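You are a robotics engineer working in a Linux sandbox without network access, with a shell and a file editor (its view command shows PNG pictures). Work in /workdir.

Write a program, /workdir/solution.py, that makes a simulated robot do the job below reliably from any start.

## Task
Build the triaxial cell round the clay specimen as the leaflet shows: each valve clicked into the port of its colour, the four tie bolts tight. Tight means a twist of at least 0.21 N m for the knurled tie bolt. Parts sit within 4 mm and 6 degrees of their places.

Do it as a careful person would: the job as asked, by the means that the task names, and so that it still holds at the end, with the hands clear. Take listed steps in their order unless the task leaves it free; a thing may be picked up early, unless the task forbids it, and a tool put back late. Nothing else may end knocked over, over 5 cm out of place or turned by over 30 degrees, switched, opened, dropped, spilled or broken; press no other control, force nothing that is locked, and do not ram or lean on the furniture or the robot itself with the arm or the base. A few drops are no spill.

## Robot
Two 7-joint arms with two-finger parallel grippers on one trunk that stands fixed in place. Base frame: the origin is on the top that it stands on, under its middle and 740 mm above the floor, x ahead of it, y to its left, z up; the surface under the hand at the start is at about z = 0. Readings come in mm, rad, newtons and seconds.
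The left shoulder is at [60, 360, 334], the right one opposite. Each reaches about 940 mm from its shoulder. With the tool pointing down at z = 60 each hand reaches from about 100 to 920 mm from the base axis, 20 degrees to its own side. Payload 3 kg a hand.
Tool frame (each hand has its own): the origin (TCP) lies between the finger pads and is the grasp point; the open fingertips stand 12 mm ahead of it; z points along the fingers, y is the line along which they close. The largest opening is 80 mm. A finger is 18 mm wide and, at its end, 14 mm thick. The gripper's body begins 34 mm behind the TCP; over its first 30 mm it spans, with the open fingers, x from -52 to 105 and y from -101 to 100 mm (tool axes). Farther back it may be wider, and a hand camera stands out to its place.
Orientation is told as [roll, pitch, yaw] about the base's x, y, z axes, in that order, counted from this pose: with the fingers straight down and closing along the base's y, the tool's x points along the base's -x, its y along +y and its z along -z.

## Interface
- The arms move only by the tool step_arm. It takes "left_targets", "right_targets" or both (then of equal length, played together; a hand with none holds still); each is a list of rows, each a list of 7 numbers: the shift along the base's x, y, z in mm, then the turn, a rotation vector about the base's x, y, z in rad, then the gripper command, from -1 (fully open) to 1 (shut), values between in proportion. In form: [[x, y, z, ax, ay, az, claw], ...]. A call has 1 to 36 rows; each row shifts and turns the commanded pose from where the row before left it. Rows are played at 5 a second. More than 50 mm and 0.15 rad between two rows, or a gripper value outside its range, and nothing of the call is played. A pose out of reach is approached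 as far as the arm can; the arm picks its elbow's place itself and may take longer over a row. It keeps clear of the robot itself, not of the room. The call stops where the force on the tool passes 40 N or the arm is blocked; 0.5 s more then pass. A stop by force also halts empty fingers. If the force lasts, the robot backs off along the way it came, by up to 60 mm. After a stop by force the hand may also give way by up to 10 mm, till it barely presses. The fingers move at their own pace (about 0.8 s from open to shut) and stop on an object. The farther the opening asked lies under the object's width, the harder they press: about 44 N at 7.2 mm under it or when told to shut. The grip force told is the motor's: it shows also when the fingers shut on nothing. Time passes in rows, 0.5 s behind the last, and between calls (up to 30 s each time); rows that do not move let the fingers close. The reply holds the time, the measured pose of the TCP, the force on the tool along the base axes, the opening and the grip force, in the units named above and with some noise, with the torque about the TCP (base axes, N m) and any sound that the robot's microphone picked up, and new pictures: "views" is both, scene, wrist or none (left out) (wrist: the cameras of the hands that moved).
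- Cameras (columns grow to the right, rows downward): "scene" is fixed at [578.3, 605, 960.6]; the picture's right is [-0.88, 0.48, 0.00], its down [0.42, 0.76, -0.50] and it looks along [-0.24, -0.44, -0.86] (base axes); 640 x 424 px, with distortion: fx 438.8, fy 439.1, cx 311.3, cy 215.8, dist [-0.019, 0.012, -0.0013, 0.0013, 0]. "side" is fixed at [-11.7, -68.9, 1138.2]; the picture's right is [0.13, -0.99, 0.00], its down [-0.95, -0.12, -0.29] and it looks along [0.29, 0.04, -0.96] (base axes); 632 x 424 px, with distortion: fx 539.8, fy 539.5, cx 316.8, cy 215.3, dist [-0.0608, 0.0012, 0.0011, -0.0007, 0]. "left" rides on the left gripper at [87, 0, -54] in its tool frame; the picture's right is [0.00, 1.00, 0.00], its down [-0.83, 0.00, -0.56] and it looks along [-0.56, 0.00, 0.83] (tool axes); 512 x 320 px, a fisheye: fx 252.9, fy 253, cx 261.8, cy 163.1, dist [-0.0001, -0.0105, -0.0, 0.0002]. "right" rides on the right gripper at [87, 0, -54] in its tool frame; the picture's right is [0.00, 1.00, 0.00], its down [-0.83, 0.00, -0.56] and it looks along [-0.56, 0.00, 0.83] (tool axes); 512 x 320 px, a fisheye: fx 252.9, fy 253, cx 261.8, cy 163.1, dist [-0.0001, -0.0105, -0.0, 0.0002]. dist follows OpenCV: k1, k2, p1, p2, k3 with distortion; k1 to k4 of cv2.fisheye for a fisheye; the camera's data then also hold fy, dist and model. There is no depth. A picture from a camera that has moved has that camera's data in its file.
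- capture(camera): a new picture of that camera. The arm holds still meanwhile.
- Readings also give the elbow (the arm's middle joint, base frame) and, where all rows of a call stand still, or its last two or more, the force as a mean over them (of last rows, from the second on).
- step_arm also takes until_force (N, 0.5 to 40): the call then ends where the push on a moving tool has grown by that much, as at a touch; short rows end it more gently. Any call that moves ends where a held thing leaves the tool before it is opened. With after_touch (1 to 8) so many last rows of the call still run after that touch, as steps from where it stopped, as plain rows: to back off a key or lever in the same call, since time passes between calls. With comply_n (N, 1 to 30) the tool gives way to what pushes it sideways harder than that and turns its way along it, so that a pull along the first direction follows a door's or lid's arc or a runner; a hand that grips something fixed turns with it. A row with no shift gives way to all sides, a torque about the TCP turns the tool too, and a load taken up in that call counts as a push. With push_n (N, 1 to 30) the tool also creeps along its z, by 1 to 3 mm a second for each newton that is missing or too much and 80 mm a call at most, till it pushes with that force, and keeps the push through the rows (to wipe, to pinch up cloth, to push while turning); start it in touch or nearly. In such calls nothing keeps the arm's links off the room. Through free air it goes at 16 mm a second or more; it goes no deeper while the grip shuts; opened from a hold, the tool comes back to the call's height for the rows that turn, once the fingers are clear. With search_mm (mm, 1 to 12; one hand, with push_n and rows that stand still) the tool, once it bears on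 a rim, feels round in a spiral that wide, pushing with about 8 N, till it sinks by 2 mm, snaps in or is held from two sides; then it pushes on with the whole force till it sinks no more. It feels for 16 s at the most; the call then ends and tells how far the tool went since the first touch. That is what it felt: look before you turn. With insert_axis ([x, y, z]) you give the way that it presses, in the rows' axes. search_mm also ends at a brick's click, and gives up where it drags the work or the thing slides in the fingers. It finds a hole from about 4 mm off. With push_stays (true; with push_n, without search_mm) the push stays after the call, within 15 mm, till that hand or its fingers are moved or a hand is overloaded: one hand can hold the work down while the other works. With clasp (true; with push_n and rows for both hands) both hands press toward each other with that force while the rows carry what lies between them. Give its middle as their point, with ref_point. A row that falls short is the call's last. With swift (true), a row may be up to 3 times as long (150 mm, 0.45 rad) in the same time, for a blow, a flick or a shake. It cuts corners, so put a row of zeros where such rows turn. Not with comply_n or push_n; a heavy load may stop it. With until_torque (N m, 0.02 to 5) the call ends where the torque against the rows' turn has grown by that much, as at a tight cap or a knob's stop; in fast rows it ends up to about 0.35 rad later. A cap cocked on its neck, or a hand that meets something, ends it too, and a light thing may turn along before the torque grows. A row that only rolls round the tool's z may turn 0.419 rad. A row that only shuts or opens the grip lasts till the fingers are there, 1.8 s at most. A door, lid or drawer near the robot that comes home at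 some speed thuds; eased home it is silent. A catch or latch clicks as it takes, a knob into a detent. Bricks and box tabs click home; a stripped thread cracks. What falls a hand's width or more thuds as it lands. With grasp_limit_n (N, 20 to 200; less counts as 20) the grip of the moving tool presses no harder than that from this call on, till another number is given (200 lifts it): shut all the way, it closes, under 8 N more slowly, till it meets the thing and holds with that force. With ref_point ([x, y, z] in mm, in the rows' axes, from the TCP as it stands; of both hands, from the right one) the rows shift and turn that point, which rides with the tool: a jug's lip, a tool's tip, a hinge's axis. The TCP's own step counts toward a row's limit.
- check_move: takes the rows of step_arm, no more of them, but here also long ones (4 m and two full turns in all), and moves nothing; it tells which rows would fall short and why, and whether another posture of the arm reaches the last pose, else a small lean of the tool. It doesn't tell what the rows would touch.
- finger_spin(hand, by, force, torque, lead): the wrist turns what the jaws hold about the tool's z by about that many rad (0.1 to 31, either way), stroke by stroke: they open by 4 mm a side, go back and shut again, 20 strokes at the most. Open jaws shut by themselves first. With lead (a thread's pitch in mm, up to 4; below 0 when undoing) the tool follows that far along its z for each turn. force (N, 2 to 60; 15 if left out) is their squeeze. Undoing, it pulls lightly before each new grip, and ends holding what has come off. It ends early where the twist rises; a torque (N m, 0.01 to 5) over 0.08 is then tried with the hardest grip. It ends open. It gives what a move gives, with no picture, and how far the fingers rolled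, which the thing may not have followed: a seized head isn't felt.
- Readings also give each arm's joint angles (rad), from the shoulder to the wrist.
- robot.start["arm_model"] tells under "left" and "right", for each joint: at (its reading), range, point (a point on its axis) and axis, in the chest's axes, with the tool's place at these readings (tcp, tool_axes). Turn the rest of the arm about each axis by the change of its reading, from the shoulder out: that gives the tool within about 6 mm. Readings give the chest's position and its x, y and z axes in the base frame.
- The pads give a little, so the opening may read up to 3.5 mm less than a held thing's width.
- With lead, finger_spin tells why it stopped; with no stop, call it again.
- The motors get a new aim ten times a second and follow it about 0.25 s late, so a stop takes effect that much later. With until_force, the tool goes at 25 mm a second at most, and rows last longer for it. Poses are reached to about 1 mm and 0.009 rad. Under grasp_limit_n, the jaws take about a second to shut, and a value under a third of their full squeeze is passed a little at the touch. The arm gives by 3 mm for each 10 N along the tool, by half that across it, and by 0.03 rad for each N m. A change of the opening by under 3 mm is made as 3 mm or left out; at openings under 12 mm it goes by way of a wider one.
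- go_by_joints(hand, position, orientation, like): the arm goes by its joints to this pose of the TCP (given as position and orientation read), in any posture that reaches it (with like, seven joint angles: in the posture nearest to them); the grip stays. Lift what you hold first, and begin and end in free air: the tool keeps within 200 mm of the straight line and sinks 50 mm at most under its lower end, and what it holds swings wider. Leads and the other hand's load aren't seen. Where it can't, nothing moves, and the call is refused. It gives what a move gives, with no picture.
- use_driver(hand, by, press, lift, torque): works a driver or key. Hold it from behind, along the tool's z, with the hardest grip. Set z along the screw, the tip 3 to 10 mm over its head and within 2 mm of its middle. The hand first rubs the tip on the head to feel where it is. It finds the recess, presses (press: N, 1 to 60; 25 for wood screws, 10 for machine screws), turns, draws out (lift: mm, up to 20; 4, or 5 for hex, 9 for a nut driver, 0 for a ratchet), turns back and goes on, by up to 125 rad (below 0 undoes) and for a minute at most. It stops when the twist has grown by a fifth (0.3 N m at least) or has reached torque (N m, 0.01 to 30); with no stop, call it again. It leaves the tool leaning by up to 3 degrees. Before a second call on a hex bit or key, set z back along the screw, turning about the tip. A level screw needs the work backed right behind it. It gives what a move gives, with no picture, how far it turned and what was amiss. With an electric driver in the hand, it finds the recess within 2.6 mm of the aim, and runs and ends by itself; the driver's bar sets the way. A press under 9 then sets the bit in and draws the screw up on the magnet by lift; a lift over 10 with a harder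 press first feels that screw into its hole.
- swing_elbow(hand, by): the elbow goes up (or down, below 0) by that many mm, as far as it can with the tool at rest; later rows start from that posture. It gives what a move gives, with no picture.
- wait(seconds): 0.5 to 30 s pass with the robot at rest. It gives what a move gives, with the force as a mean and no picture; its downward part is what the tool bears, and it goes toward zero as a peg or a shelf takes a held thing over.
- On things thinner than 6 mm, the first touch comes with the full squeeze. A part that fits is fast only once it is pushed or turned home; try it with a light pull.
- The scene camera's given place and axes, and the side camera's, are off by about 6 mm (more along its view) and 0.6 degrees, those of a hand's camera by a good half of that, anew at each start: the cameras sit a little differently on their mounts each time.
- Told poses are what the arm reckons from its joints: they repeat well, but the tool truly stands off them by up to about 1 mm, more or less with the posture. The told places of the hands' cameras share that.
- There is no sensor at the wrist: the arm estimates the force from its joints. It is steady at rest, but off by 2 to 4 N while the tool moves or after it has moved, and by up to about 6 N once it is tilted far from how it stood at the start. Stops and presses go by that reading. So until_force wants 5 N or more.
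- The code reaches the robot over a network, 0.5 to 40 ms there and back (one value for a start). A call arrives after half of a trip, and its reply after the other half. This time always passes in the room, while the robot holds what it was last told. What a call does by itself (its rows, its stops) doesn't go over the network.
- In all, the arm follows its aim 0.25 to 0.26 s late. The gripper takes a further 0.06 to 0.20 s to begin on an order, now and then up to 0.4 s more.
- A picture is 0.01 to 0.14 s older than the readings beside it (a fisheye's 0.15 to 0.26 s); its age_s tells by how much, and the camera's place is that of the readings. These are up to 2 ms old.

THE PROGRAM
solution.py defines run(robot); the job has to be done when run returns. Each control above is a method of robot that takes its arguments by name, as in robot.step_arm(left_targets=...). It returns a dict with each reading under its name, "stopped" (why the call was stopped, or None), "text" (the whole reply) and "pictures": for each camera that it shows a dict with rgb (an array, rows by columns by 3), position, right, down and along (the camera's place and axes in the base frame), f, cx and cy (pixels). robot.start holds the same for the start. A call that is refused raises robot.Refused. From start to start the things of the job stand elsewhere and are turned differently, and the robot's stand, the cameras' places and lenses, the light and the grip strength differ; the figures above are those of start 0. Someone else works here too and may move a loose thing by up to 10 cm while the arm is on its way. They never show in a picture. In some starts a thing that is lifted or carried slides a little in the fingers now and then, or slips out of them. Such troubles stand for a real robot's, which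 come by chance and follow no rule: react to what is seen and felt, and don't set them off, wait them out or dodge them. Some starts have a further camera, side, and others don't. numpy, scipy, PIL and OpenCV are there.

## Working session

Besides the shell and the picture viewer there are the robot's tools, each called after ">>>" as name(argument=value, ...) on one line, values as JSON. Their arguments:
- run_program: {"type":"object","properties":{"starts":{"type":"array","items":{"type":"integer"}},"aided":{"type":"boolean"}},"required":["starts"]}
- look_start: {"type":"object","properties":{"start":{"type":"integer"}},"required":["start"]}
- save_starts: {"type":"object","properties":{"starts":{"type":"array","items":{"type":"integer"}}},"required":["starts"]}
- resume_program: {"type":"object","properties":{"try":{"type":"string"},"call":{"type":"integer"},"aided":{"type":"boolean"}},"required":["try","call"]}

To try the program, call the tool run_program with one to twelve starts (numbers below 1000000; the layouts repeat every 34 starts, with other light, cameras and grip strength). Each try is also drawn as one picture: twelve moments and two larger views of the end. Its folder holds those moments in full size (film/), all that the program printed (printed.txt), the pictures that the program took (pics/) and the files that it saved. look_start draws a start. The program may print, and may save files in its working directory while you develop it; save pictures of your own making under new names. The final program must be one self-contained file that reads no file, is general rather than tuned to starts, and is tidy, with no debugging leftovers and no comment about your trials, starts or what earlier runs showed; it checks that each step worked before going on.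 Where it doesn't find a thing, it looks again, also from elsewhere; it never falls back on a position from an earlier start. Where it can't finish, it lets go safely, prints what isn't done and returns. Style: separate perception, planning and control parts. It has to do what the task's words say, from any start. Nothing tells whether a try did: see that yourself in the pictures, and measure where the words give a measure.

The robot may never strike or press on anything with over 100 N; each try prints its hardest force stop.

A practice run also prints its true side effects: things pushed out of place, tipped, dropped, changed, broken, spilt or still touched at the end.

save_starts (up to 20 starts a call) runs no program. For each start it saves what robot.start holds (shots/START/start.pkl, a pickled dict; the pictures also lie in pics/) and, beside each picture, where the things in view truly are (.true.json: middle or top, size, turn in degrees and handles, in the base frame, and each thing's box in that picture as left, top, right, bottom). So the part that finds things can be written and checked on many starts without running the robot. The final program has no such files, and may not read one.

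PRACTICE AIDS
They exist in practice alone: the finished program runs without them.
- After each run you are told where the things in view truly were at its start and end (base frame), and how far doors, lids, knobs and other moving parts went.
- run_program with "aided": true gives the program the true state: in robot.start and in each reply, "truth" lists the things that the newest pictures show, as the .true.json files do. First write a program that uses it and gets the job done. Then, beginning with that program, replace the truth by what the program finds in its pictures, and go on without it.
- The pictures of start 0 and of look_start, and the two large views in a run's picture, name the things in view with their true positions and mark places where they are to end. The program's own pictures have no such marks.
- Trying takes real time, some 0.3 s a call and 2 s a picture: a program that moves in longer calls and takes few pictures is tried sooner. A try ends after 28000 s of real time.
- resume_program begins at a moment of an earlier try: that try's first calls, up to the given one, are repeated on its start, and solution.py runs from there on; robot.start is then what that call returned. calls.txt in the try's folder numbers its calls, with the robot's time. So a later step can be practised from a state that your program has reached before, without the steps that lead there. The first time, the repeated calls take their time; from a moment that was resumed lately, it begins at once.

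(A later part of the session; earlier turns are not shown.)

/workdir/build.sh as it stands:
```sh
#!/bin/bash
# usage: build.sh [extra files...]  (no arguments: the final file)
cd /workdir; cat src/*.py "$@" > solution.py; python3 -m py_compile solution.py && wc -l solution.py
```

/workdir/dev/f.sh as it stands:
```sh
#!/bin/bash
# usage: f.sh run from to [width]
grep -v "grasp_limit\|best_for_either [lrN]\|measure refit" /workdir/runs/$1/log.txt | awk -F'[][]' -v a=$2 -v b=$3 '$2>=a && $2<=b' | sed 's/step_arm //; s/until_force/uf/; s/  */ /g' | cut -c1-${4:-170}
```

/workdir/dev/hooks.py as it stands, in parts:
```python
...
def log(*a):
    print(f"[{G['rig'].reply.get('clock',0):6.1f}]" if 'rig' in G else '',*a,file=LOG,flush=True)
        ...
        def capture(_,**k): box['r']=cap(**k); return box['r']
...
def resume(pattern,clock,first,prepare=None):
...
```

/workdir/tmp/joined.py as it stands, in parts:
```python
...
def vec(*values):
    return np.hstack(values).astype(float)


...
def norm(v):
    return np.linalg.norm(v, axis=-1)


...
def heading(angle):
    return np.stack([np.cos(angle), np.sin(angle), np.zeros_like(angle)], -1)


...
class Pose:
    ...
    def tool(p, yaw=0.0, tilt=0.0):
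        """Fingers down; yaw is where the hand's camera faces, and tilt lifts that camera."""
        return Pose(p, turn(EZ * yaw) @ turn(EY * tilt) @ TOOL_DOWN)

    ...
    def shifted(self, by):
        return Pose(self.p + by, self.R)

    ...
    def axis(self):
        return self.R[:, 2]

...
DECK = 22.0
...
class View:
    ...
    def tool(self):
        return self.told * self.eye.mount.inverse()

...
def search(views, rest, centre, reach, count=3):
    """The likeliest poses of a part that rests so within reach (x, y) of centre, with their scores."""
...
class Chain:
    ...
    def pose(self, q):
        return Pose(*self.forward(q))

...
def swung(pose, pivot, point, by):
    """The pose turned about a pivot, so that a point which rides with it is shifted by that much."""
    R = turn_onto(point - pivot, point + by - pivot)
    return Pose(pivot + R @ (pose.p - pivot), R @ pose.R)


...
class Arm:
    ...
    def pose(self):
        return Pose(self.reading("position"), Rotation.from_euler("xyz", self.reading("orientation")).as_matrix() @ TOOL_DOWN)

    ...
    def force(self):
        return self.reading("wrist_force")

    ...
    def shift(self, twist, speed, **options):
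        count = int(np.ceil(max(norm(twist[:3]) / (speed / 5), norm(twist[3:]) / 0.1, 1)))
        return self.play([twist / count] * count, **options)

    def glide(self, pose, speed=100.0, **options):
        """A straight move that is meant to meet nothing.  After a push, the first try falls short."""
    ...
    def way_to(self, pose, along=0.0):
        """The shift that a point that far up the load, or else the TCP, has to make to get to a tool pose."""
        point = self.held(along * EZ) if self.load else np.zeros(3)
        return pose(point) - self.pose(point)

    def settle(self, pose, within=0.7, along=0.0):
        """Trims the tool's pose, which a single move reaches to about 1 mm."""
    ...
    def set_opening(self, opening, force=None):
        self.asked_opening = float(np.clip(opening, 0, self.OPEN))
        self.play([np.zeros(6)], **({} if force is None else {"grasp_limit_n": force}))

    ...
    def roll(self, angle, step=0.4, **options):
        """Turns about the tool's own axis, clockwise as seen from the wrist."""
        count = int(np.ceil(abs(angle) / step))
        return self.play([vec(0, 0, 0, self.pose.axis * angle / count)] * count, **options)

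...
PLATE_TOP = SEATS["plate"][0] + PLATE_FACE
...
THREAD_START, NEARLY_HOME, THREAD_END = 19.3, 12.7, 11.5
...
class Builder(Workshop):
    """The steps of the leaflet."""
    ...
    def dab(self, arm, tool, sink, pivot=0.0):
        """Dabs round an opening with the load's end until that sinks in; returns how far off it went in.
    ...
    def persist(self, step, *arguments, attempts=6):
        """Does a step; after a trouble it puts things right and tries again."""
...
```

View /workdir/tmp/sheet.jpg

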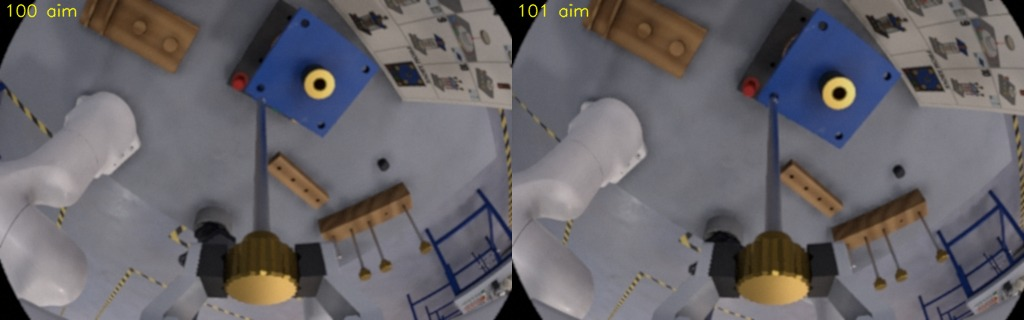

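```bash
cd /workdir; cat > tmp/r.py <<'E'
def T(arm):
    T=arm.robot.capture(camera=arm.hand).get('truth') or []
    return {t['name'].split()[-1][:4]:np.array([*t['centre'][:2],t['yaw']]) for t in T if t['name'] in('specimen top cap','cell base','clay specimen')}
def catch_thread(self,arm,tool):
    end, up, pivot = tool(arm.held.p), tool.R @ arm.held.axis, PLATE_TOP - 5 - DECK
    rng=np.random.default_rng(1); last=T(arm)
    for k in range(120):
        mode='ABC'[k%3]
        if mode=='A': off=rng.uniform(1.2,3.6)*heading(rng.uniform(0,6.28))
        trial=swung(tool,end+pivot*up,end,off+vec(0.7,0,0)); above=trial.shifted(4.5*up)
        arm.glide(above,40); arm.settle(above,0.5,pivot)
        if mode=='A': st=arm.shift(vec(arm.way_to(trial.shifted(-3.9*up),pivot),0,0,0),8,until_force=6)
        if mode=='B': st=arm.shift(vec(arm.way_to(trial.shifted(-3.9*up),pivot),0,0,0),2.5,until_force=5)
        if mode=='C': st=arm.shift(vec(arm.way_to(trial.shifted(-2.0*up),pivot),0,0,0),8)
        e=arm.pose(arm.held.p)-end; F=arm.force
        try: arm.glide(arm.pose.shifted((4.5-e[2])*up),20)
        except Trouble as t: st='UP '+str(t)
        now=T(arm); d={n:now[n]-last[n] for n in now if n in last and (now[n]!=last[n]).any()}; last=now
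        log('EXP',mode,off[:2].round(1),'end',e.round(1),F,'LIMIT '+st[-150:-90] if st and 'limit' in st else 'touch' if st else '',d or '')
    raise Budget
Builder.catch_thread=catch_thread
def _go(j):
    j.persist(j.insert_bolt,'bolt 1',attempts=1)
resume('038_start24',819.6,_go)
E
./build.sh dev/hooks.py tmp/x.py tmp/r.py
```

```text
2868 solution.py
```

>>> resume_program(try="038_start24", call=578, aided=true)

```text
start 24: the program ran to its end; ended at 1430 s after 836 calls; force stops 0; side effects: wj bolt2 is still touched; picture: runs/041_start24/film.png
truly, at the start (base frame, mm): cell base middle [267.0, 140.0, 22.0], turned 97.0 degrees; porous stone middle [233.0, 386.0, 20.0], turned -71.0 degrees; porous stone middle [255.0, 319.0, 20.0], turned -71.0 degrees; clay specimen middle [433.0, 1.0, 38.0], turned -29.0 degrees; specimen top cap middle [377.0, 289.0, 11.0], turned 118.0 degrees; seal ring middle [202.0, 476.0, 20.0], turned -71.0 degrees; clear chamber middle [412.0, 615.0, 70.0], turned -45.0 degrees; top plate middle [460.0, 135.0, 23.0], turned 95.0 degrees; loading piston middle [215.0, -231.0, 64.0], turned -98.0 degrees; piston anvil middle [307.0, -140.0, 11.0], turned 55.0 degrees; red valve middle [483.0, -91.0, 9.0], turned 23.0 degrees; blue valve middle [494.0, -172.0, 9.0], turned 78.0 degrees; green valve middle [350.0, -84.0, 9.0], turned -50.0 degrees; yellow valve middle [147.0, -31.0, 9.0], turned 159.0 degrees; knurled tie bolt middle [264.0, -238.0, 102.0], turned -98.0 degrees; knurled tie bolt middle [314.0, -245.0, 102.0], turned -98.0 degrees
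truly, at the end (base frame, mm): cell base middle [265.0, 139.0, 22.0], turned 96.0 degrees; porous stone middle [241.0, 134.0, 47.0], turned -12.0 degrees; clay specimen middle [241.0, 136.0, 88.0], turned -30.0 degrees; seal ring middle [242.0, 136.0, 25.0], turned -129.0 degrees; clear chamber middle [242.0, 136.0, 97.0], turned -88.0 degrees; top plate middle [241.0, 136.0, 184.0], turned 97.0 degrees; loading piston middle [215.0, -231.0, 64.0], turned -98.0 degrees; piston anvil middle [307.0, -140.0, 11.0], turned 55.0 degrees; red valve middle [339.0, 90.0, 35.0], turned 168.0 degrees; blue valve middle [335.0, 128.0, 35.0], turned 102.0 degrees; green valve middle [331.0, 165.0, 35.0], turned 163.0 degrees; yellow valve middle [327.0, 203.0, 35.0], turned 149.0 degrees; knurled tie bolt middle [264.0, -238.0, 102.0], turned -98.0 degrees; knurled tie bolt middle [314.0, -245.0, 102.0], turned -98.0 degrees; knurled tie bolt middle [290.0, 97.0, 115.0], turned -60.0 degrees; knurled tie bolt middle [413.0, -258.0, 102.0], turned -98.0 degrees
```

```bash
cd /workdir; grep -E "EXP|Error|>>|Trouble" runs/041_start24/log.txt | sed 's/\[ *[0-9.]*\] EXP //; s/array//g; s/  */ /g' | cut -c1-170 | awk '{printf "%s%s", $0, (NR%3==0?"\n":" || ")}' | sed 's/ end / /g; s/touch/t/g' | cut -c1-330
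```

```text
A [ 2.3 -0.8] [ 2.6 -0.4 -3.1] [-1.3 1.1 -1.8] t {'spec': ([ 0., 0., -1.])} || B [ 2.3 -0.8] [ 3.6 0.8 -2.7] [-1.6 3.7 1.8] t  || C [ 2.3 -0.8] [ 2.5 0.2 -2.6] [ 1.8 -1.8 -6.7] {'spec': ([ 0., -1., 0.])}
A [ 1.5 -0.5] [ 2.1 -0.3 -2.1] [ 1.2 1.1 -1.7] t {'base': ([ 0., -1., 0.])} || B [ 1.5 -0.5] [ 1.8 0.1 -1.6] [-1.3 0.2 -2.9] t  || C [ 1.5 -0.5] [1.9 0.3 7.8] [-19.2 11.4 10.5] {'spec': ([ 1., -1., 0.])}
A [-1.7 0.9] [0.4 0.3 4.5] [-3.8 3.1 -3. ] t  || B [-1.7 0.9] [0.6 0.3 4.5] [-2.7 2.6 -5. ] t  || C [-1.7 0.9] [2.2 0.1 4.5] [15.1 9.7 10.9] 
A [-2.7 1.7] [-1. 0.2 4.4] [-1.2 2.6 -1.2] t {'base': ([ 0., -1., -1.]), 'spec': ([-1., 0., 0.])} || B [-2.7 1.7] [-1. 0.3 4.4] [ 2.3 -4.1 -1.8] t  || C [-2.7 1.7] [-0.7 0.5 4.4] [ 3.6 -1.1 12.7] 
A [2.5 0.4] [3.8 0.9 4.4] [-0.2 0.3 0.2] t  || B [2.5 0.4] [4.8 0.3 4.4] [ 1. -0.3 -3.1] t  || C [2.5 0.4] [ 6.2 -0.2 4.3] [12.2 -1.9 10.8] 
A [-2.9 -0.7] [-2.3 -2.6 4.1] [1. 0.7 0.8] t {'base': ([-1., 0., 0.])} || B [-2.9 -0.7] [-2. -2.3 4.1] [-1.7 -2.8 -0.2] t  || C [-2.9 -0.7] [-2.2 -1.5 4.1] [ -6.5 -10.6 8. ] {'base': ([1., 1., 1.])}
A [ 0.5 -1.9] [ 2.7 -0.9 4.1] [0.2 0.1 0.4] t  || B [ 0.5 -1.9] [ 2.5 -1.5 4.1] [ 0.9 -0.4 -2.6] t  || C [ 0.5 -1.9] [ 3.5 -1.7 4.1] [13.2 1.3 4.8] 
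A [-1.8 0.6] [-0.7 -0.9 4.2] [ 1.4 0.3 -0.1] t  || B [-1.8 0.6] [-0.4 -0.8 4.2] [0.8 0.9 0.2] t  || C [-1.8 0.6] [-0.8 -0.3 4.1] [-0.7 4.6 12.1] 
A [-1.2 0.9] [-0.2 1.3 4.1] [0.2 2.2 0.2] t  || B [-1.2 0.9] [-0.1 1.2 4.1] [1.8 0.3 0.3] t  || C [-1.2 0.9] [-0.4 1.4 4.1] [ 3.1 6.7 13.1] 
A [-0.1 1.7] [1.1 1.4 4.1] [ 8.4 1.9 -3.6] t  || B [-0.1 1.7] [1.2 1.7 4.1] [ 2.7 0.3 -3.3] t {'base': ([-1., 0., -1.])} || C [-0.1 1.7] [1.2 1.7 4.1] [ 1.2 3.7 11.6] 
A [-0.6 2.9] [0.5 1.5 4.1] [ 0.6 1.3 -0.7] t  || B [-0.6 2.9] [0.4 1.9 4.1] [1.5 2.1 0.1] t  || C [-0.6 2.9] [-0.2 3.8 4.2] [ 1.8 9.3 13.1] 
A [ 2.3 -0.3] [ 3.7 -1.5 3.8] [ 5.4 -0.5 -4. ] t  || B [ 2.3 -0.3] [ 2.6 -0.8 3.8] [ 3.7 -4.5 -3.4] t {'base': ([-1., 0., 0.]), 'spec': ([-1., 1., 0.])} || C [ 2.3 -0.3] [ 1.3 -0.4 3.8] [-11.1 -1.3 6.5] 
A [-0.6 -3.5] [-0.2 -2.9 4. ] [ 2. 1.1 -0.7] t {'base': ([2., 0., 1.]), 'spec': ([1., 0., 0.])} || B [-0.6 -3.5] [ 0. -2.7 4. ] [ 5.7 -2.1 -6.3] t  || C [-0.6 -3.5] [-0.2 -4.1 3.9] [ 3.4 -3.2 5.4] {'base': ([-2., 0., -1.]), 'spec': ([-1., 0., 0.])}
A [-0.4 2.5] [-1.2 3.9 3.6] [-2.4 1.3 -3.6] t  || B [-0.4 2.5] [-0.2 3.7 3.5] [ 0.1 1.5 -1.7] t {'base': ([ 1., -1., 1.]), 'spec': ([ 1., -1., 0.])} || C [-0.4 2.5] [0.6 2.4 3.5] [ 6.7 -1.6 -4.5] 
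A [ 1.6 -0.3] [2.1 0.4 4. ] [ 2.8 -3. -3.2] t {'base': ([-1., 1., -1.]), 'spec': ([-1., 1., 0.])} || B [ 1.6 -0.3] [ 0.1 -0.4 4. ] [-4.9 -0.4 -3.5] t  || C [ 1.6 -0.3] [2.7 0.1 4.1] [-13.5 3.5 6.5] {'base': ([1., 0., 1.]), 'spec': ([1., 0., 1.])}
A [1.8 1.6] [4.5 1.3 4.1] [ 1.8 5.1 -2.6] t  || B [1.8 1.6] [3.1 0. 4.2] [ 1.1 1. -3.5] t {'base': ([ 0., -1., -1.]), 'spec': ([-1., -1., -1.])} || C [1.8 1.6] [ 2.3 -0.1 4.2] [ -6.7 -10.1 7.4] 
A [ 0.4 -2.7] [ 3. -1.8 3.6] [ 0.5 -0.6 -3.5] t {'base': ([1., 1., 1.]), 'spec': ([1., 1., 1.])} || B [ 0.4 -2.7] [ 1.6 -2.5 3.8] [ 4.5 -1.7 -4.6] t {'base': ([-2., 0., -1.]), 'spec': ([-1., 0., -1.])} || C [ 0.4 -2.7] [-1.1 -3.2 3.8] [-10.2 -7.4 4.8] {'base': ([0., 0., 1.])}
A [ 2.3 -1.3] [ 2.2 -2.1 3.8] [-0.4 0.1 0.7] t  || B [ 2.3 -1.3] [ 2.2 -2.1 3.8] [ 0. 0.6 -3.1] t  || C [ 2.3 -1.3] [ 2.6 -1.7 3.8] [-7.3 1.4 5.8] 
A [-1.3 -0.2] [-2.6 -0.2 3.9] [-1.8 0.8 0.2] t {'base': ([1., 0., 0.])} || B [-1.3 -0.2] [-2.3 -0.1 4. ] [-0.5 1.6 -0.1] t  || C [-1.3 -0.2] [-3.5 0.1 3.9] [-18.8 7.9 13.1] 
A [2.1 0.9] [3.8 1.1 3.9] [-4.2 3.4 -0.1] t  || B [2.1 0.9] [3.8 1.1 3.9] [-1.9 7. -1.4] t  || C [2.1 0.9] [4.1 1.3 3.9] [ 3.8 17.7 7.3] 
A [ 1.6 -2.2] [ 2.8 -1.8 3.9] [-0.1 2.2 -0.4] t  || B [ 1.6 -2.2] [ 2.8 -1.8 3.9] [-0.2 1.2 -0.1] t  || C [ 1.6 -2.2] [ 2.6 -2.5 3.9] [ 1.3 -6.7 5.8] 
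A [-0.2 2.6] [0.1 3. 3.9] [-1.4 1.4 0.2] t  || B [-0.2 2.6] [0.1 3.9 3.9] [-1.4 3. -3.6] t  || C [-0.2 2.6] [-0.4 4.6 4. ] [-8.8 20.5 11.4] 
A [-3.2 -0.2] [-4.5 -1.5 3.8] [-1.6 0.7 -0.7] t  || B [-3.2 -0.2] [-4.2 -1.1 3.8] [-7. -1.9 0. ] t  || C [-3.2 -0.2] [-1.7 1. 3.6] [-13.7 -1.2 1.6] {'spec': ([1., 0., 0.])}
A [ 0. -2.4] [ 2.5 -2. 3.7] [-0.8 0.9 -0.7] t  || B [ 0. -2.4] [ 1.2 -3. 3.8] [ 3.4 0.1 -1.8] t {'base': ([-1., 0., -1.]), 'spec': ([-1., 0., 0.])} || C [ 0. -2.4] [-0.9 -3.2 3.8] [-13.2 -4.6 6.1] 
A [ 0.7 -1.4] [ 1.2 -1.1 3.8] [-1. 0.3 0.6] t {'base': ([0., 0., 1.])} || B [ 0.7 -1.4] [ 1.2 -1.1 3.8] [ 1.1 5. -3.2] t  || C [ 0.7 -1.4] [ 1.2 -1.2 3.8] [-1.7 16. 7.2] 
A [ 0.6 -2.8] [ 1.2 -1.2 3.8] [-1.5 2.9 0.6] t {'base': ([ 0., 0., -1.])} || B [ 0.6 -2.8] [ 0.9 -1.3 3.8] [-0.9 1. -3. ] t  || C [ 0.6 -2.8] [ 1.4 -1.7 3.8] [-1.4 5.6 5.2] 
A [ 0.5 -1.6] [ 1.4 -1.7 3.8] [0.2 5.7 0.5] t  || B [ 0.5 -1.6] [ 1.4 -1.8 3.8] [ 1. 5. -2.1] t  || C [ 0.5 -1.6] [ 1.3 -1.8 3.8] [-1.3 16.6 7.9] 
A [1.4 0.8] [ 3.4 -0.1 3.6] [ 0.7 1.8 -3.5] t {'base': ([ 1., -1., 0.]), 'spec': ([ 0., -1., 0.])} || B [1.4 0.8] [ 2.7 -0. 3.6] [ 2.1 -3.3 -4.3] t  || C [1.4 0.8] [2.1 0.7 3.6] [ 5.2 -8.9 -2.8] {'base': ([-1., 1., 0.]), 'spec': ([0., 1., 0.])}
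A [ 2.1 -2.5] [ 2.9 -2. 3.8] [ 2. -0.5 -3.9] t {'base': ([1., 0., 1.])} || B [ 2.1 -2.5] [ 2.9 -1.7 3.8] [ 3.2 5.1 -3.1] t  || C [ 2.1 -2.5] [ 2.5 -2.8 3.9] [4.1 6. 4.1] {'base': ([-1., 0., -1.])}
A [-3.3 0.6] [-5.5 -0.4 3.9] [ 0. 2. -0.7] t  || B [-3.3 0.6] [-4.2 0.4 3.8] [ 0.2 0.7 -1.2] t {'base': ([1., 0., 0.])} || C [-3.3 0.6] [-5.3 0.5 3.8] [-12.6 3.4 2.1] 
A [1.9 0.1] [2.3 1.2 3.7] [-4.4 3. -1.3] t  || B [1.9 0.1] [3.8 0.7 3.8] [ 1.6 5.2 -3.7] t  || C [1.9 0.1] [ 2.9 -1.2 3.8] [6.7 4.5 2.2] {'base': ([-1., -1., 0.]), 'spec': ([ 0., -1., 0.])}
A [-0.5 -2.7] [ 0.6 -3.9 4. ] [-0.1 2. -1.2] t {'base': ([1., 1., 0.]), 'spec': ([0., 1., 0.])} || B [-0.5 -2.7] [ 0.9 -3.8 4. ] [ 2.8 -3.8 -2.2] t  || C [-0.5 -2.7] [ 1.5 -2.1 3.7] [ 6.4 -9.8 0.8] {'base': ([0., 1., 1.]), 'spec': ([1., 0., 0.])}
A [-0.6 3.1] [-0.5 4.9 4.2] [ 1. 1.8 -2.5] t {'base': ([-1., -1., -1.]), 'spec': ([-1., 0., 0.])} || B [-0.6 3.1] [-0.7 4.4 4.2] [-0.3 2.2 -0.1] t  || C [-0.6 3.1] [-1. 4.8 4.1] [-7.4 18.9 11.8] 
A [-1.1 -1.3] [-0.8 -1.2 3.6] [-0.8 2.7 1.9] t  || B [-1.1 -1.3] [-0.8 -1.2 3.6] [-0.9 1.4 -2.1] t  || C [-1.1 -1.3] [-1.1 -1.3 3.6] [-11.7 -1.9 1.9] 
A [ 3. -0.7] [ 5.3 -0.5 3.8] [0. 2.2 0.7] t  || B [ 3. -0.7] [ 5.5 -0.6 4. ] [ 5. -0.7 -3.3] t  || C [ 3. -0.7] [ 3.8 -1.4 3.9] [ 3.1 -3.2 3.4] 
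A [-1.6 0.2] [-3.7 0. 3.8] [-4.6 -1.1 -2.1] t  || B [-1.6 0.2] [-1.1 1.5 3.9] [-0.6 1.2 0.7] t {'base': ([1., 0., 0.])} || C [-1.6 0.2] [-1.5 0.8 3.9] [-2.3 3.8 4.6] 
A [-3. 1.6] [-1.5 0.8 3.9] [0.3 2.6 1.2] t  || B [-3. 1.6] [-2.4 0.7 3.9] [-3.3 3. 1.2] t  || C [-3. 1.6] [-3.3 1.7 4. ] [-10.5 12.5 10.6] 
A [2.6 0.4] [4.9 1.3 3.9] [ 3.5 8.4 -0.9] t  || B [2.6 0.4] [ 4. -0.7 3.7] [ 6.1 3.3 -1.7] t {'base': ([-1., -1., 0.]), 'spec': ([ 0., -1., 0.])} || C [2.6 0.4] [ 3.6 -1.2 3.7] [ 3.7 -7.7 1.3] {'spec': ([-1., 0., -1.])}
A [ 2.5 -1.4] [ 3. -0.3 3.9] [ 2.6 -4. -0.4] t {'base': ([0., 2., 1.]), 'spec': ([1., 2., 1.])} || B [ 2.5 -1.4] [ 3.3 -0.5 3.9] [ 6.2 3. -2.3] t {'base': ([ 0., -1., -1.]), 'spec': ([ 0., -1., 0.])} || C [ 2.5 -1.4] [ 2.7 -1.2 3.9] [ 2.2 10.2 7. ] {'spec': ([-1., 0., 0.])}
A [ 2.4 -2.1] [ 1.9 -1.5 3.9] [-4.3 2.6 1.8] t  || B [ 2.4 -2.1] [ 1.6 -2. 3.9] [-7.6 -1. 0.8] t  || C [ 2.4 -2.1] [ 3.1 -3.4 4.1] [-18.9 -7.1 7.4] {'spec': ([1., 0., 0.])}
```

```bash
cd /workdir; cat > tmp/r.py <<'E'
def T(arm):
    T=arm.robot.capture(camera=arm.hand).get('truth') or []
    out={}
    for t in T:
        if t['name'] in('specimen top cap','cell base','clay specimen','porous stone'): out[t['name'].split()[-1][:4]+(str(int(t['centre'][2]>100)) if 'stone' in t['name'] else '')]=np.array([*t['centre'][:2],t['yaw']],int)
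    b=min([t for t in T if t['name'].startswith('knur')],key=lambda t:norm(np.array(t['centre'])[:2]-arm.pose.p[:2]),default=None)
    return out,(b['centre'][2]-95.5 if b and norm(np.array(b['centre'])[:2]-arm.pose.p[:2])<20 else None)
def catch_thread(self,arm,tool):
    end, up, pivot = tool(arm.held.p), tool.R @ arm.held.axis, PLATE_TOP - 5 - DECK
    rng=np.random.default_rng(1); last,_=T(arm); slid=0
    for k in range(110):
        mode='AB'[k%2]
        if mode=='A': off=rng.uniform(2.0,4.2)*heading(rng.uniform(0,6.28))
        trial=swung(tool,end+pivot*up,end,off+vec(0.7,0,0)).shifted(slid*up); above=trial.shifted(4.5*up)
        arm.glide(above,40); arm.settle(above,0.5,pivot)
        if mode=='A': st=arm.shift(vec(arm.way_to(trial.shifted(-3.9*up),pivot),0,0,0),8,until_force=6)
        if mode=='B': st=arm.shift(vec(arm.way_to(trial.shifted(-3.9*up),pivot),0,0,0),2.5,until_force=5)
        e=arm.pose(arm.held.p)-end-slid*up
        try: arm.glide(arm.pose.shifted((5.5-e[2])*up),20)
        except Trouble as t: st='UP '+str(t)
        if e[2]>0.8 and st and 'limit' not in st: slid+=e[2]+1.5; arm.glide(arm.pose.shifted(7*up),20)
        now,z=T(arm); d=' '.join(f"{n}{(now[n]-last[n]).tolist()}" for n in now if n in last and (now[n]!=last[n]).any()); last.update(now)
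        log('EXP',mode,f'r{norm(off):.1f} z{e[2]:.1f} s{slid:.0f} tz{z}','LIMIT'+re.search(r'limit at (\d+)',st)[1] if st and 'limit' in st else '' if st else 'free',d.replace(', ',','))
    raise Budget
Builder.catch_thread=catch_thread
def _go(j):
    j.persist(j.insert_bolt,'bolt 1',attempts=1)
resume('038_start24',819.6,_go)
E
./build.sh dev/hooks.py tmp/x.py tmp/r.py
```

```text
2872 solution.py
```

>>> resume_program(try="038_start24", call=578, aided=true)

```text
start 24: the program ran to its end; ended at 1460 s after 656 calls; force stops 0; side effects: wj bolt2 is still touched; picture: runs/042_start24/film.png
truly, at the start (base frame, mm): cell base middle [267.0, 140.0, 22.0], turned 97.0 degrees; porous stone middle [233.0, 386.0, 20.0], turned -71.0 degrees; porous stone middle [255.0, 319.0, 20.0], turned -71.0 degrees; clay specimen middle [433.0, 1.0, 38.0], turned -29.0 degrees; specimen top cap middle [377.0, 289.0, 11.0], turned 118.0 degrees; seal ring middle [202.0, 476.0, 20.0], turned -71.0 degrees; clear chamber middle [412.0, 615.0, 70.0], turned -45.0 degrees; top plate middle [460.0, 135.0, 23.0], turned 95.0 degrees; loading piston middle [215.0, -231.0, 64.0], turned -98.0 degrees; piston anvil middle [307.0, -140.0, 11.0], turned 55.0 degrees; red valve middle [483.0, -91.0, 9.0], turned 23.0 degrees; blue valve middle [494.0, -172.0, 9.0], turned 78.0 degrees; green valve middle [350.0, -84.0, 9.0], turned -50.0 degrees; yellow valve middle [147.0, -31.0, 9.0], turned 159.0 degrees; knurled tie bolt middle [264.0, -238.0, 102.0], turned -98.0 degrees; knurled tie bolt middle [314.0, -245.0, 102.0], turned -98.0 degrees
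truly, at the end (base frame, mm): cell base middle [266.0, 138.0, 22.0], turned 96.0 degrees; porous stone middle [242.0, 134.0, 47.0], turned -13.0 degrees; clay specimen middle [242.0, 135.0, 88.0], turned -31.0 degrees; seal ring middle [243.0, 135.0, 25.0], turned -129.0 degrees; clear chamber middle [243.0, 135.0, 97.0], turned -88.0 degrees; top plate middle [242.0, 135.0, 184.0], turned 96.0 degrees; loading piston middle [215.0, -231.0, 64.0], turned -98.0 degrees; piston anvil middle [307.0, -140.0, 11.0], turned 55.0 degrees; red valve middle [340.0, 88.0, 35.0], turned 168.0 degrees; blue valve middle [336.0, 126.0, 35.0], turned 102.0 degrees; green valve middle [332.0, 164.0, 35.0], turned 163.0 degrees; yellow valve middle [328.0, 202.0, 35.0], turned 148.0 degrees; knurled tie bolt middle [264.0, -238.0, 102.0], turned -98.0 degrees; knurled tie bolt middle [314.0, -245.0, 102.0], turned -98.0 degrees; knurled tie bolt middle [289.0, 98.0, 125.0], turned -60.0 degrees; knurled tie bolt middle [413.0, -258.0, 102.0], turned -98.0 degrees
```

```bash
cd /workdir; d=$(ls -d runs/04*_start24 | tail -1); echo $d; grep -E "EXP|Error|>>|Trouble" $d/log.txt | sed 's/\[ *[0-9.]*\] EXP //; s/  */ /g' | cut -c1-120 | awk '{printf "%s%s", $0, (NR%2==0?"\n":" || ")}' | cut -c1-220
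```

```text
runs/042_start24
A r3.1 z-0.6 s0 tz27.5  || B r3.1 z-0.4 s0 tz27.5 
A r2.3 z-3.5 s0 tz28.5 base[0,-1,0] ston0[0,-1,-1] spec[0,-1,-1] || B r2.3 z-3.3 s0 tz28.5 
A r2.7 z-0.4 s0 tz27.5  || B r2.7 z-0.5 s0 tz27.5 
A r3.8 z-0.1 s0 tz28.5  || B r3.8 z-0.2 s0 tz27.5 
A r3.2 z-0.4 s0 tz28.5  || B r3.2 z-2.8 s0 tz28.5 
A r3.7 z0.1 s0 tz27.5  || B r3.7 z0.0 s0 tz27.5 
A r2.7 z0.1 s0 tz28.5  || B r2.7 z-0.1 s0 tz27.5 
A r2.7 z0.1 s0 tz27.5  || B r2.7 z-0.1 s0 tz27.5 
A r2.3 z0.1 s0 tz27.5  || B r2.3 z0.0 s0 tz27.5 
A r2.4 z0.0 s0 tz27.5  || B r2.4 z-0.1 s0 tz27.5 
A r3.7 z0.1 s0 tz27.5  || B r3.7 z0.1 s0 tz27.5 
A r3.1 z-2.9 s0 tz28.5 base[0,0,-1] || B r3.1 z-2.9 s0 tz28.5 
A r4.1 z0.1 s0 tz27.5  || B r4.1 z0.2 s0 tz27.5 
A r3.2 z0.1 s0 tz27.5  || B r3.2 z0.2 s0 tz28.5 
A r2.4 z-2.8 s0 tz28.5 ston0[-1,-1,0] || B r2.4 z-2.8 s0 tz27.5 base[-1,0,0]
A r3.1 z-2.5 s0 tz27.5 base[1,-1,0] || B r3.1 z-2.1 s0 tz27.5 base[-1,0,0]
A r3.4 z0.5 s0 tz26.5  || B r3.4 z0.7 s0 tz26.5 
A r3.3 z0.7 s0 tz26.5  || B r3.3 z0.5 s0 tz27.5 
A r2.1 z0.6 s0 tz26.5  || B r2.1 z0.5 s0 tz26.5 
A r3.0 z-2.3 s0 tz27.5  || B r3.0 z-2.0 s0 tz26.5 
A r3.4 z0.9 s2 tz33.5  || B r3.4 z-1.6 s2 tz29.5 
A r3.3 z-1.5 s2 tz29.5  || B r3.3 z-1.4 s2 tz27.5 free 
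A r3.8 z-1.7 s2 tz29.5  || B r3.8 z-1.7 s2 tz29.5 
A r3.1 z-1.7 s2 tz29.5  || B r3.1 z-1.7 s2 tz29.5 
A r2.3 z-1.6 s2 tz29.5  || B r2.3 z-1.4 s2 tz29.5 
A r3.5 z-1.7 s2 tz29.5  || B r3.5 z-1.7 s2 tz29.5 
A r2.4 z0.9 s5 tz33.5 base[1,1,0] || B r2.4 z-1.4 s5 tz29.5 
A r2.4 z-1.5 s5 tz29.5  || B r2.4 z-4.0 s5 tz28.5 base[-1,-1,0]
A r3.9 z-1.1 s5 tz28.5  || B r3.9 z-1.5 s5 tz29.5 
A r3.9 z-1.3 s5 tz29.5  || B r3.9 z-1.2 s5 tz28.5 
A r2.6 z-4.0 s5 tz29.5  || B r2.6 z-3.9 s5 tz28.5 
A r3.4 z-0.7 s5 tz28.5  || B r3.4 z-1.0 s5 tz28.5 
A r3.8 z-1.1 s5 tz28.5  || B r3.8 z-1.0 s5 tz28.5 
A r2.5 z-1.2 s5 tz28.5  || B r2.5 z-1.2 s5 tz28.5 
A r3.8 z-3.7 s5 tz28.5 free  || B r3.8 z-3.6 s5 tz28.5 
A r2.3 z-0.6 s5 tz27.5  || B r2.3 z-0.7 s5 tz27.5 
A r4.0 z-0.7 s5 tz28.5  || B r4.0 z-0.7 s5 tz28.5 
A r3.3 z-3.3 s5 tz27.5 ston0[0,0,-1] spec[0,0,-1] || B r3.3 z-3.2 s5 tz28.5 ston0[0,0,1] spec[0,0,1]
A r3.5 z-0.5 s5 tz27.5  || B r3.5 z-0.4 s5 tz27.5 
A r3.8 z-0.4 s5 tz27.5  || B r3.8 z-0.5 s5 tz27.5 
A r3.5 z-0.5 s5 tz28.5  || B r3.5 z-0.3 s5 tz27.5 
A r3.7 z-0.2 s5 tz28.5  || B r3.7 z-0.3 s5 tz28.5 
A r3.8 z-3.4 s5 tz28.5 ston0[0,0,-1] spec[0,0,-1] || B r3.8 z-3.2 s5 tz28.5 
A r3.8 z-3.1 s5 tz28.5 spec[0,-1,0] || B r3.8 z-2.8 s5 tz27.5 
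A r2.8 z0.3 s5 tz27.5  || B r2.8 z0.0 s5 tz27.5 
A r3.5 z-2.6 s5 tz27.5  || B r3.5 z-2.6 s5 tz27.5 
A r2.9 z0.4 s5 tz26.5  || B r2.9 z0.4 s5 tz27.5 
A r2.6 z0.4 s5 tz27.5  || B r2.6 z0.3 s5 tz27.5 
A r2.2 z0.3 s5 tz27.5  || B r2.2 z0.1 s5 tz27.5 
A r2.8 z0.0 s5 tz27.5  || B r2.8 z0.2 s5 tz27.5 
A r3.4 z0.1 s5 tz28.5  || B r3.4 z0.1 s5 tz24.5 
A r3.9 z2.4 s9 tz32.5  || B r3.9 z-1.2 s9 tz29.5 
A r3.8 z-1.2 s9 tz28.5  || B r3.8 z-1.4 s9 tz29.5 
A r3.2 z-1.3 s9 tz27.5 free  || B r3.2 z-1.3 s9 tz28.5 
A r4.2 z-1.4 s9 tz29.5  || B r4.2 z-1.5 s9 tz28.5 
```

```bash
cd /workdir; cat > tmp/r.py <<'E'
def pull(arm):
    z=arm.pose; arm.shift(vec(0,0,4.5,0,0,0),10); r=arm.pose.p[2]-z.p[2]; F=arm.force[2]; arm.shift(vec(0,0,-4.5,0,0,0),10); return r,F
def catch_thread(self,arm,tool):
    end, up, pivot = tool(arm.held.p), tool.R @ arm.held.axis, PLATE_TOP - 5 - DECK
    self.dab(arm, tool, DECK - THREAD_START - 0.3, pivot); z=arm.pose
    def regrip(a):
        arm.set_opening(arm.grip.release); arm.roll(a); arm.glide(arm.pose.shifted(z.p-arm.pose.p),20); arm.set_opening(0,arm.grip.force)
    log('EXP no turn',pull(arm))
    for rep in range(3):
      for push,ang in((0,1.2),(1,0.4),(1,1.2),(2.5,0.4),(2.5,0.8),(2.5,1.2)):
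        arm.settle(z,0.5); arm.shift(vec(0,0,-push-0.01,0,0,0),10); F=arm.force[2]; arm.roll(ang,0.3); r=pull(arm)
        arm.shift(vec(0,0,push+0.01,0,0,0),10)
        out=''
        if r[0]<2:
            arm.roll(-ang,0.3); r2=pull(arm); out=f'back: rise {r2[0]:.1f}'
            for k in range(3):
                if r2[0]>2: break
                regrip(0.8); arm.roll(-0.8,0.3); r2=pull(arm); out+=f' more: {r2[0]:.1f}'
        else: regrip(-ang)
        t=min([t for t in arm.robot.capture(camera=arm.hand)['truth'] if t['name'].startswith('knur')],key=lambda t:norm(np.array(t['centre'])[:2]-arm.pose.p[:2]))
        log('EXP',push,ang,f'F {F:.1f} rise {r[0]:.1f} F {r[1]:.1f}',out,t['centre'],t['yaw'])
    raise Budget
Builder.catch_thread=catch_thread
def _go(j):
    j.persist(j.insert_bolt,'bolt 1',attempts=1)
resume('038_start24',819.6,_go)
E
./build.sh dev/hooks.py tmp/x.py tmp/r.py
```

```text
2870 solution.py
```

>>> resume_program(try="038_start24", call=578, aided=true)

```text
start 24: the program ran to its end; ended at 1089 s after 292 calls; force stops 1, the hardest at 40 N; side effects: wj bolt2 is still touched; picture: runs/043_start24/film.png
truly, at the start (base frame, mm): cell base middle [267.0, 140.0, 22.0], turned 97.0 degrees; porous stone middle [233.0, 386.0, 20.0], turned -71.0 degrees; porous stone middle [255.0, 319.0, 20.0], turned -71.0 degrees; clay specimen middle [433.0, 1.0, 38.0], turned -29.0 degrees; specimen top cap middle [377.0, 289.0, 11.0], turned 118.0 degrees; seal ring middle [202.0, 476.0, 20.0], turned -71.0 degrees; clear chamber middle [412.0, 615.0, 70.0], turned -45.0 degrees; top plate middle [460.0, 135.0, 23.0], turned 95.0 degrees; loading piston middle [215.0, -231.0, 64.0], turned -98.0 degrees; piston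 anvil middle [307.0, -140.0, 11.0], turned 55.0 degrees; red valve middle [483.0, -91.0, 9.0], turned 23.0 degrees; blue valve middle [494.0, -172.0, 9.0], turned 78.0 degrees; green valve middle [350.0, -84.0, 9.0], turned -50.0 degrees; yellow valve middle [147.0, -31.0, 9.0], turned 159.0 degrees; knurled tie bolt middle [264.0, -238.0, 102.0], turned -98.0 degrees; knurled tie bolt middle [314.0, -245.0, 102.0], turned -98.0 degrees
truly, at the end (base frame, mm): cell base middle [268.0, 140.0, 22.0], turned 97.0 degrees; porous stone middle [244.0, 137.0, 47.0], turned -11.0 degrees; clay specimen middle [241.0, 140.0, 88.0], turned -30.0 degrees; seal ring middle [244.0, 137.0, 25.0], turned -128.0 degrees; clear chamber middle [245.0, 137.0, 97.0], turned -88.0 degrees; top plate middle [245.0, 137.0, 184.0], turned 98.0 degrees; loading piston middle [215.0, -231.0, 64.0], turned -98.0 degrees; piston anvil middle [307.0, -140.0, 11.0], turned 55.0 degrees; red valve middle [343.0, 92.0, 35.0], turned 169.0 degrees; blue valve middle [338.0, 130.0, 35.0], turned 103.0 degrees; green valve middle [333.0, 168.0, 35.0], turned 164.0 degrees; yellow valve middle [328.0, 205.0, 35.0], turned 150.0 degrees; knurled tie bolt middle [264.0, -238.0, 102.0], turned -98.0 degrees; knurled tie bolt middle [314.0, -245.0, 102.0], turned -98.0 degrees; knurled tie bolt middle [296.0, 100.0, 118.0], turned 136.0 degrees; knurled tie bolt middle [413.0, -258.0, 102.0], turned -98.0 degrees
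```

```bash
cd /workdir; d=$(ls -d runs/04*_start24 | tail -1); echo $d; grep -E "EXP|Error|>>|Trouble|limit at" $d/log.txt | sed 's/  */ /g' | cut -c1-150
```

```text
runs/043_start24
[ 861.0] step_arm {} L p=[293.3, 98.0, 205.5] F=[1.2, 0.6, -1.1] Tz=-0.08 w=27.2 g=42.2 @ 3 (left hand): the force on the tool passed its limit at 40 
[ 861.0] EXP no turn (np.float64(4.899999999999977), np.float64(-0.9))
[ 879.2] EXP 0 1.2 F 10.3 rise 0.1 F -0.2 back: rise 0.1 more: 3.5 [291.0, 100.0, 118.0] -14.0
[ 888.9] EXP 1 0.4 F -1.4 rise 5.2 F -1.9 [292.0, 98.0, 115.0] -23.0
[ 899.6] EXP 1 1.2 F 4.7 rise 0.0 F -2.8 back: rise 2.5 [292.0, 98.0, 115.0] -21.0
[ 918.0] EXP 2.5 0.4 F 11.1 rise 0.0 F 0.5 back: rise 1.3 more: 3.9 [292.0, 98.0, 115.0] 18.0
[ 928.7] EXP 2.5 0.8 F 7.0 rise 0.0 F -4.2 back: rise 3.9 [294.0, 101.0, 118.0] 19.0
[ 947.5] EXP 2.5 1.2 F 29.5 rise -0.1 F 18.1 back: rise 0.2 more: 3.6 [293.0, 98.0, 115.0] 3.0
[ 958.2] EXP 0 1.2 F 1.4 rise 0.0 F -10.2 back: rise 2.4 [291.0, 100.0, 118.0] 0.0
[ 975.5] EXP 1 0.4 F 26.5 rise 0.3 F 15.2 back: rise 0.3 more: 3.9 [292.0, 99.0, 118.0] 48.0
[ 986.5] EXP 1 1.2 F 0.7 rise 3.5 F -2.0 [292.0, 99.0, 118.0] -21.0
[ 996.7] EXP 2.5 0.4 F 14.1 rise 0.0 F 0.5 back: rise 4.0 [292.0, 100.0, 115.0] -59.0
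[1007.5] EXP 2.5 0.8 F 5.6 rise 2.1 F -1.3 [292.0, 97.0, 118.0] -105.0
[1018.5] EXP 2.5 1.2 F 5.8 rise 1.6 F 0.6 back: rise 4.2 [292.0, 99.0, 117.0] -105.0
[1029.2] EXP 0 1.2 F 0.0 rise 4.0 F -2.0 [292.0, 98.0, 118.0] -174.0
[1039.2] EXP 1 0.4 F 2.2 rise 3.2 F -2.2 [292.0, 99.0, 118.0] 163.0
[1049.4] EXP 1 1.2 F -0.1 rise 4.8 F -1.5 [294.0, 100.0, 115.0] 89.0
[1059.7] EXP 2.5 0.4 F 5.6 rise 0.8 F -2.2 back: rise 4.1 [295.0, 99.0, 115.0] 90.0
[1070.3] EXP 2.5 0.8 F 5.7 rise 0.0 F -5.7 back: rise 4.6 [297.0, 98.0, 118.0] 90.0
[1089.2] EXP 2.5 1.2 F 29.2 rise -0.3 F 18.3 back: rise -0.1 more: 3.7 [296.0, 100.0, 118.0] 136.0
```

```bash
cd /workdir; cat > tmp/r.py <<'E'
def T(arm):
    T=arm.robot.capture(camera=arm.hand).get('truth') or []
    out={}
    for t in T:
        if t['name'] in('specimen top cap','cell base','clay specimen'): out[t['name'].split()[-1][:4]]=np.array([*t['centre'][:2]],int)
    return out
def catch_thread(self,arm,tool):
    end, up, pivot = tool(arm.held.p), tool.R @ arm.held.axis, PLATE_TOP - 5 - DECK
    rng=np.random.default_rng(2); last=T(arm); slid=0
    for k in range(110):
        mode='AB'[k%2]
        if mode=='A': off=rng.uniform(0,2.0)*heading(rng.uniform(0,6.28))
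        trial=swung(tool,end+pivot*up,end,off+vec(0.7,0,0)).shifted(slid*up); above=trial.shifted(4.5*up)
        arm.glide(above,40); arm.settle(above,0.5,pivot)
        if mode=='A': st=arm.shift(vec(arm.way_to(trial.shifted(-3.9*up),pivot),0,0,0),8,until_force=6)
        if mode=='B': st=arm.shift(vec(arm.way_to(trial.shifted(-3.9*up),pivot),0,0,0),2.5,until_force=5)
        e=arm.pose(arm.held.p)-end-slid*up; tilt=np.degrees((arm.pose*arm.held).axis[:2])
        try: arm.glide(arm.pose.shifted((5.5-e[2])*up),20)
        except Trouble as t: st='UP '+str(t)
        if e[2]>0.8 and st and 'limit' not in st: slid+=e[2]+1.5; arm.glide(arm.pose.shifted(7*up),20)
        now=T(arm); d=' '.join(f"{n}{(now[n]-last[n]).tolist()}" for n in now if n in last and (now[n]!=last[n]).any()); last.update(now)
        log('EXP',mode,f'{e[0]:.1f},{e[1]:.1f} z{e[2]:.1f} s{slid:.0f}','LIMIT'+st[:2]+re.search(r'limit at (\d+)',st)[1] if st and 'limit' in st else '',d.replace(', ',','))
    raise Budget
Builder.catch_thread=catch_thread
def _go(j):
    j.persist(j.insert_bolt,'bolt 1',attempts=1)
resume('038_start24',819.6,_go)
E
./build.sh dev/hooks.py tmp/x.py tmp/r.py
```

```text
2871 solution.py
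```

>>> resume_program(try="038_start24", call=578, aided=true)

```text
start 24: the program ran to its end; ended at 958 s after 142 calls; force stops 1, the hardest at 49 N; side effects: wj bolt2 is still touched; picture: runs/044_start24/film.png
truly, at the start (base frame, mm): cell base middle [267.0, 140.0, 22.0], turned 97.0 degrees; porous stone middle [233.0, 386.0, 20.0], turned -71.0 degrees; porous stone middle [255.0, 319.0, 20.0], turned -71.0 degrees; clay specimen middle [433.0, 1.0, 38.0], turned -29.0 degrees; specimen top cap middle [377.0, 289.0, 11.0], turned 118.0 degrees; seal ring middle [202.0, 476.0, 20.0], turned -71.0 degrees; clear chamber middle [412.0, 615.0, 70.0], turned -45.0 degrees; top plate middle [460.0, 135.0, 23.0], turned 95.0 degrees; loading piston middle [215.0, -231.0, 64.0], turned -98.0 degrees; piston anvil middle [307.0, -140.0, 11.0], turned 55.0 degrees; red valve middle [483.0, -91.0, 9.0], turned 23.0 degrees; blue valve middle [494.0, -172.0, 9.0], turned 78.0 degrees; green valve middle [350.0, -84.0, 9.0], turned -50.0 degrees; yellow valve middle [147.0, -31.0, 9.0], turned 159.0 degrees; knurled tie bolt middle [264.0, -238.0, 102.0], turned -98.0 degrees; knurled tie bolt middle [314.0, -245.0, 102.0], turned -98.0 degrees
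truly, at the end (base frame, mm): cell base middle [268.0, 139.0, 22.0], turned 97.0 degrees; porous stone middle [244.0, 134.0, 47.0], turned -10.0 degrees; clay specimen middle [242.0, 135.0, 88.0], turned -30.0 degrees; seal ring middle [244.0, 136.0, 25.0], turned -128.0 degrees; clear chamber middle [245.0, 136.0, 97.0], turned -87.0 degrees; top plate middle [244.0, 135.0, 184.0], turned 97.0 degrees; loading piston middle [215.0, -231.0, 64.0], turned -98.0 degrees; piston anvil middle [307.0, -140.0, 11.0], turned 55.0 degrees; red valve middle [342.0, 91.0, 35.0], turned 169.0 degrees; blue valve middle [338.0, 128.0, 35.0], turned 103.0 degrees; green valve middle [333.0, 166.0, 35.0], turned 164.0 degrees; yellow valve middle [328.0, 204.0, 35.0], turned 149.0 degrees; knurled tie bolt middle [264.0, -238.0, 102.0], turned -98.0 degrees; knurled tie bolt middle [314.0, -245.0, 102.0], turned -98.0 degrees; knurled tie bolt middle [293.0, 98.0, 115.0], turned -61.0 degrees; knurled tie bolt middle [413.0, -258.0, 102.0], turned -98.0 degrees
```

```bash
cd /workdir; d=$(ls -d runs/04*_start24 | tail -1); echo $d; grep -E "EXP|Error|>>|Trouble" $d/log.txt | sed 's/\[ *[0-9.]*\] EXP //; s/  */ /g' | cut -c1-80 | awk '{printf "%s%s", $0, (NR%4==0?"\n":"| ")}' | cut -c1-240
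```

```text
runs/044_start24
A 1.0,-0.1 z-3.4 s0 base[0,-1] spec[1,-1]| B 0.9,1.0 z-3.1 s0 spec[-1,-1]| A 1.9,1.0 z-2.7 s0 | B 1.7,1.3 z-2.4 s0 
A 2.4,-1.9 z0.4 s0 | B -0.2,-0.8 z0.5 s0 | A 0.1,0.5 z-2.3 s0 | B 0.6,0.2 z-2.1 s0 
A 0.3,-0.1 z-1.9 s0 | B 0.5,-0.1 z-1.9 s0 | A 0.4,-0.0 z-1.6 s0 | B 1.1,1.4 z-1.2 s0 
A 0.4,-0.4 z-1.1 s0 | B 0.2,-0.6 z-0.8 s0 | A -0.9,-0.0 z-0.6 s0 | B 0.4,-0.9 z-0.5 s0 
A -1.9,-1.3 z5.6 s7 | [ 953.3] >> Trouble: the left hand was stopped: stopped in row 2 (left hand): th| [ 958.2] >> Trouble: the left hand was stopped: stopped in row 3 (left hand): th|  raise Trouble(f"the {self.hand} hand was stopped: {st
<run_path>.Trouble: the left hand was stopped: stopped in row 3 (left hand): the| 
```

```bash
cd /workdir; dev/f.sh 044_start24 940 960 260; grep -n -i "resist\|deadline" dev/hooks.py | head -2; sed -n '/^GRIPS/,/^}/p' src/g_moves.py
```

```text
[ 940.0] EXP B 0.4,-0.9 z-0.5 s0 
[ 944.1] {'uf': 6} L p=[292.6, 97.4, 212.5] F=[0.5, -0.4, -3.6] Tz=-0.12 w=26.7 g=42.2 @ 3 (left hand): touch
[ 946.6] EXP A -1.9,-1.3 z5.6 s7 
[ 950.8] {'uf': 5} L p=[292.9, 97.9, 219.4] F=[0.0, 0.3, -3.7] Tz=-0.09 w=26.3 g=42.3 @ 4 (left hand): touch
[ 953.3] {} L p=[292.6, 97.6, 233.4] F=[0.8, 1.2, -0.5] Tz=-0.08 w=0.0 g=32.6 @ 2 (left hand): the held thing left the tool; the commanded pose is now the measured one
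[ 953.3] >> Trouble: the left hand was stopped: stopped in row 2 (left hand): the held thing left the tool; the commanded pose is now the measured one.
[ 955.0] {'uf': 6.0} L p=[292.5, 98.0, 244.4] F=[1.3, 0.6, 0.0] Tz=-0.2 w=0.0 g=32.1 
[ 955.0] is_held_down False
[ 958.2] {} L p=[293.4, 97.3, 222.5] F=[-0.1, 1.5, 1.8] Tz=-0.08 w=0.0 g=32.3 @ 3 (left hand): the force on the tool passed its limit at 49 N (the readings are from after the stop); the commanded pose is now the measured one
[ 958.2] >> Trouble: the left hand was stopped: stopped in row 3 (left hand): the force on the tool passed its limit at 49 N (the readings are from after the stop); the commanded pose is now the measured one.
[ 958.2] Traceback (most recent call last):
[ 958.2] real 176 cpu 3
GRIPS = {
    "valve": Grip(45, 0, 32, 200, 19, 28, 0.0),
    "ring": Grip(13, 43, 22, 30, 6.8, 16, 0.15),
    "stone": Grip(13, 0, 52, 30, 36.5, 46, 0.0),
    "specimen": Grip(62, 0, 52, 20, 37.8, 48, 0.75),
    "cap": Grip(16, 0, 52, 30, 37.2, 48, 0.3),
    "chamber": Grip(134, 43, 22, 200, 7, 16, 0.3),
    "plate": Grip(35, 0, 48, 200, 32, 44, 0.3),
    "bolt": Grip(184, 0, 42, 200, 27.5, 38, 0.3),
    "piston": Grip(106, 0, 28, 200, 12, 22, 0.3),
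    "anvil": Grip(16, 0, 40, 30, 25.6, 36, 0.45),
}
```

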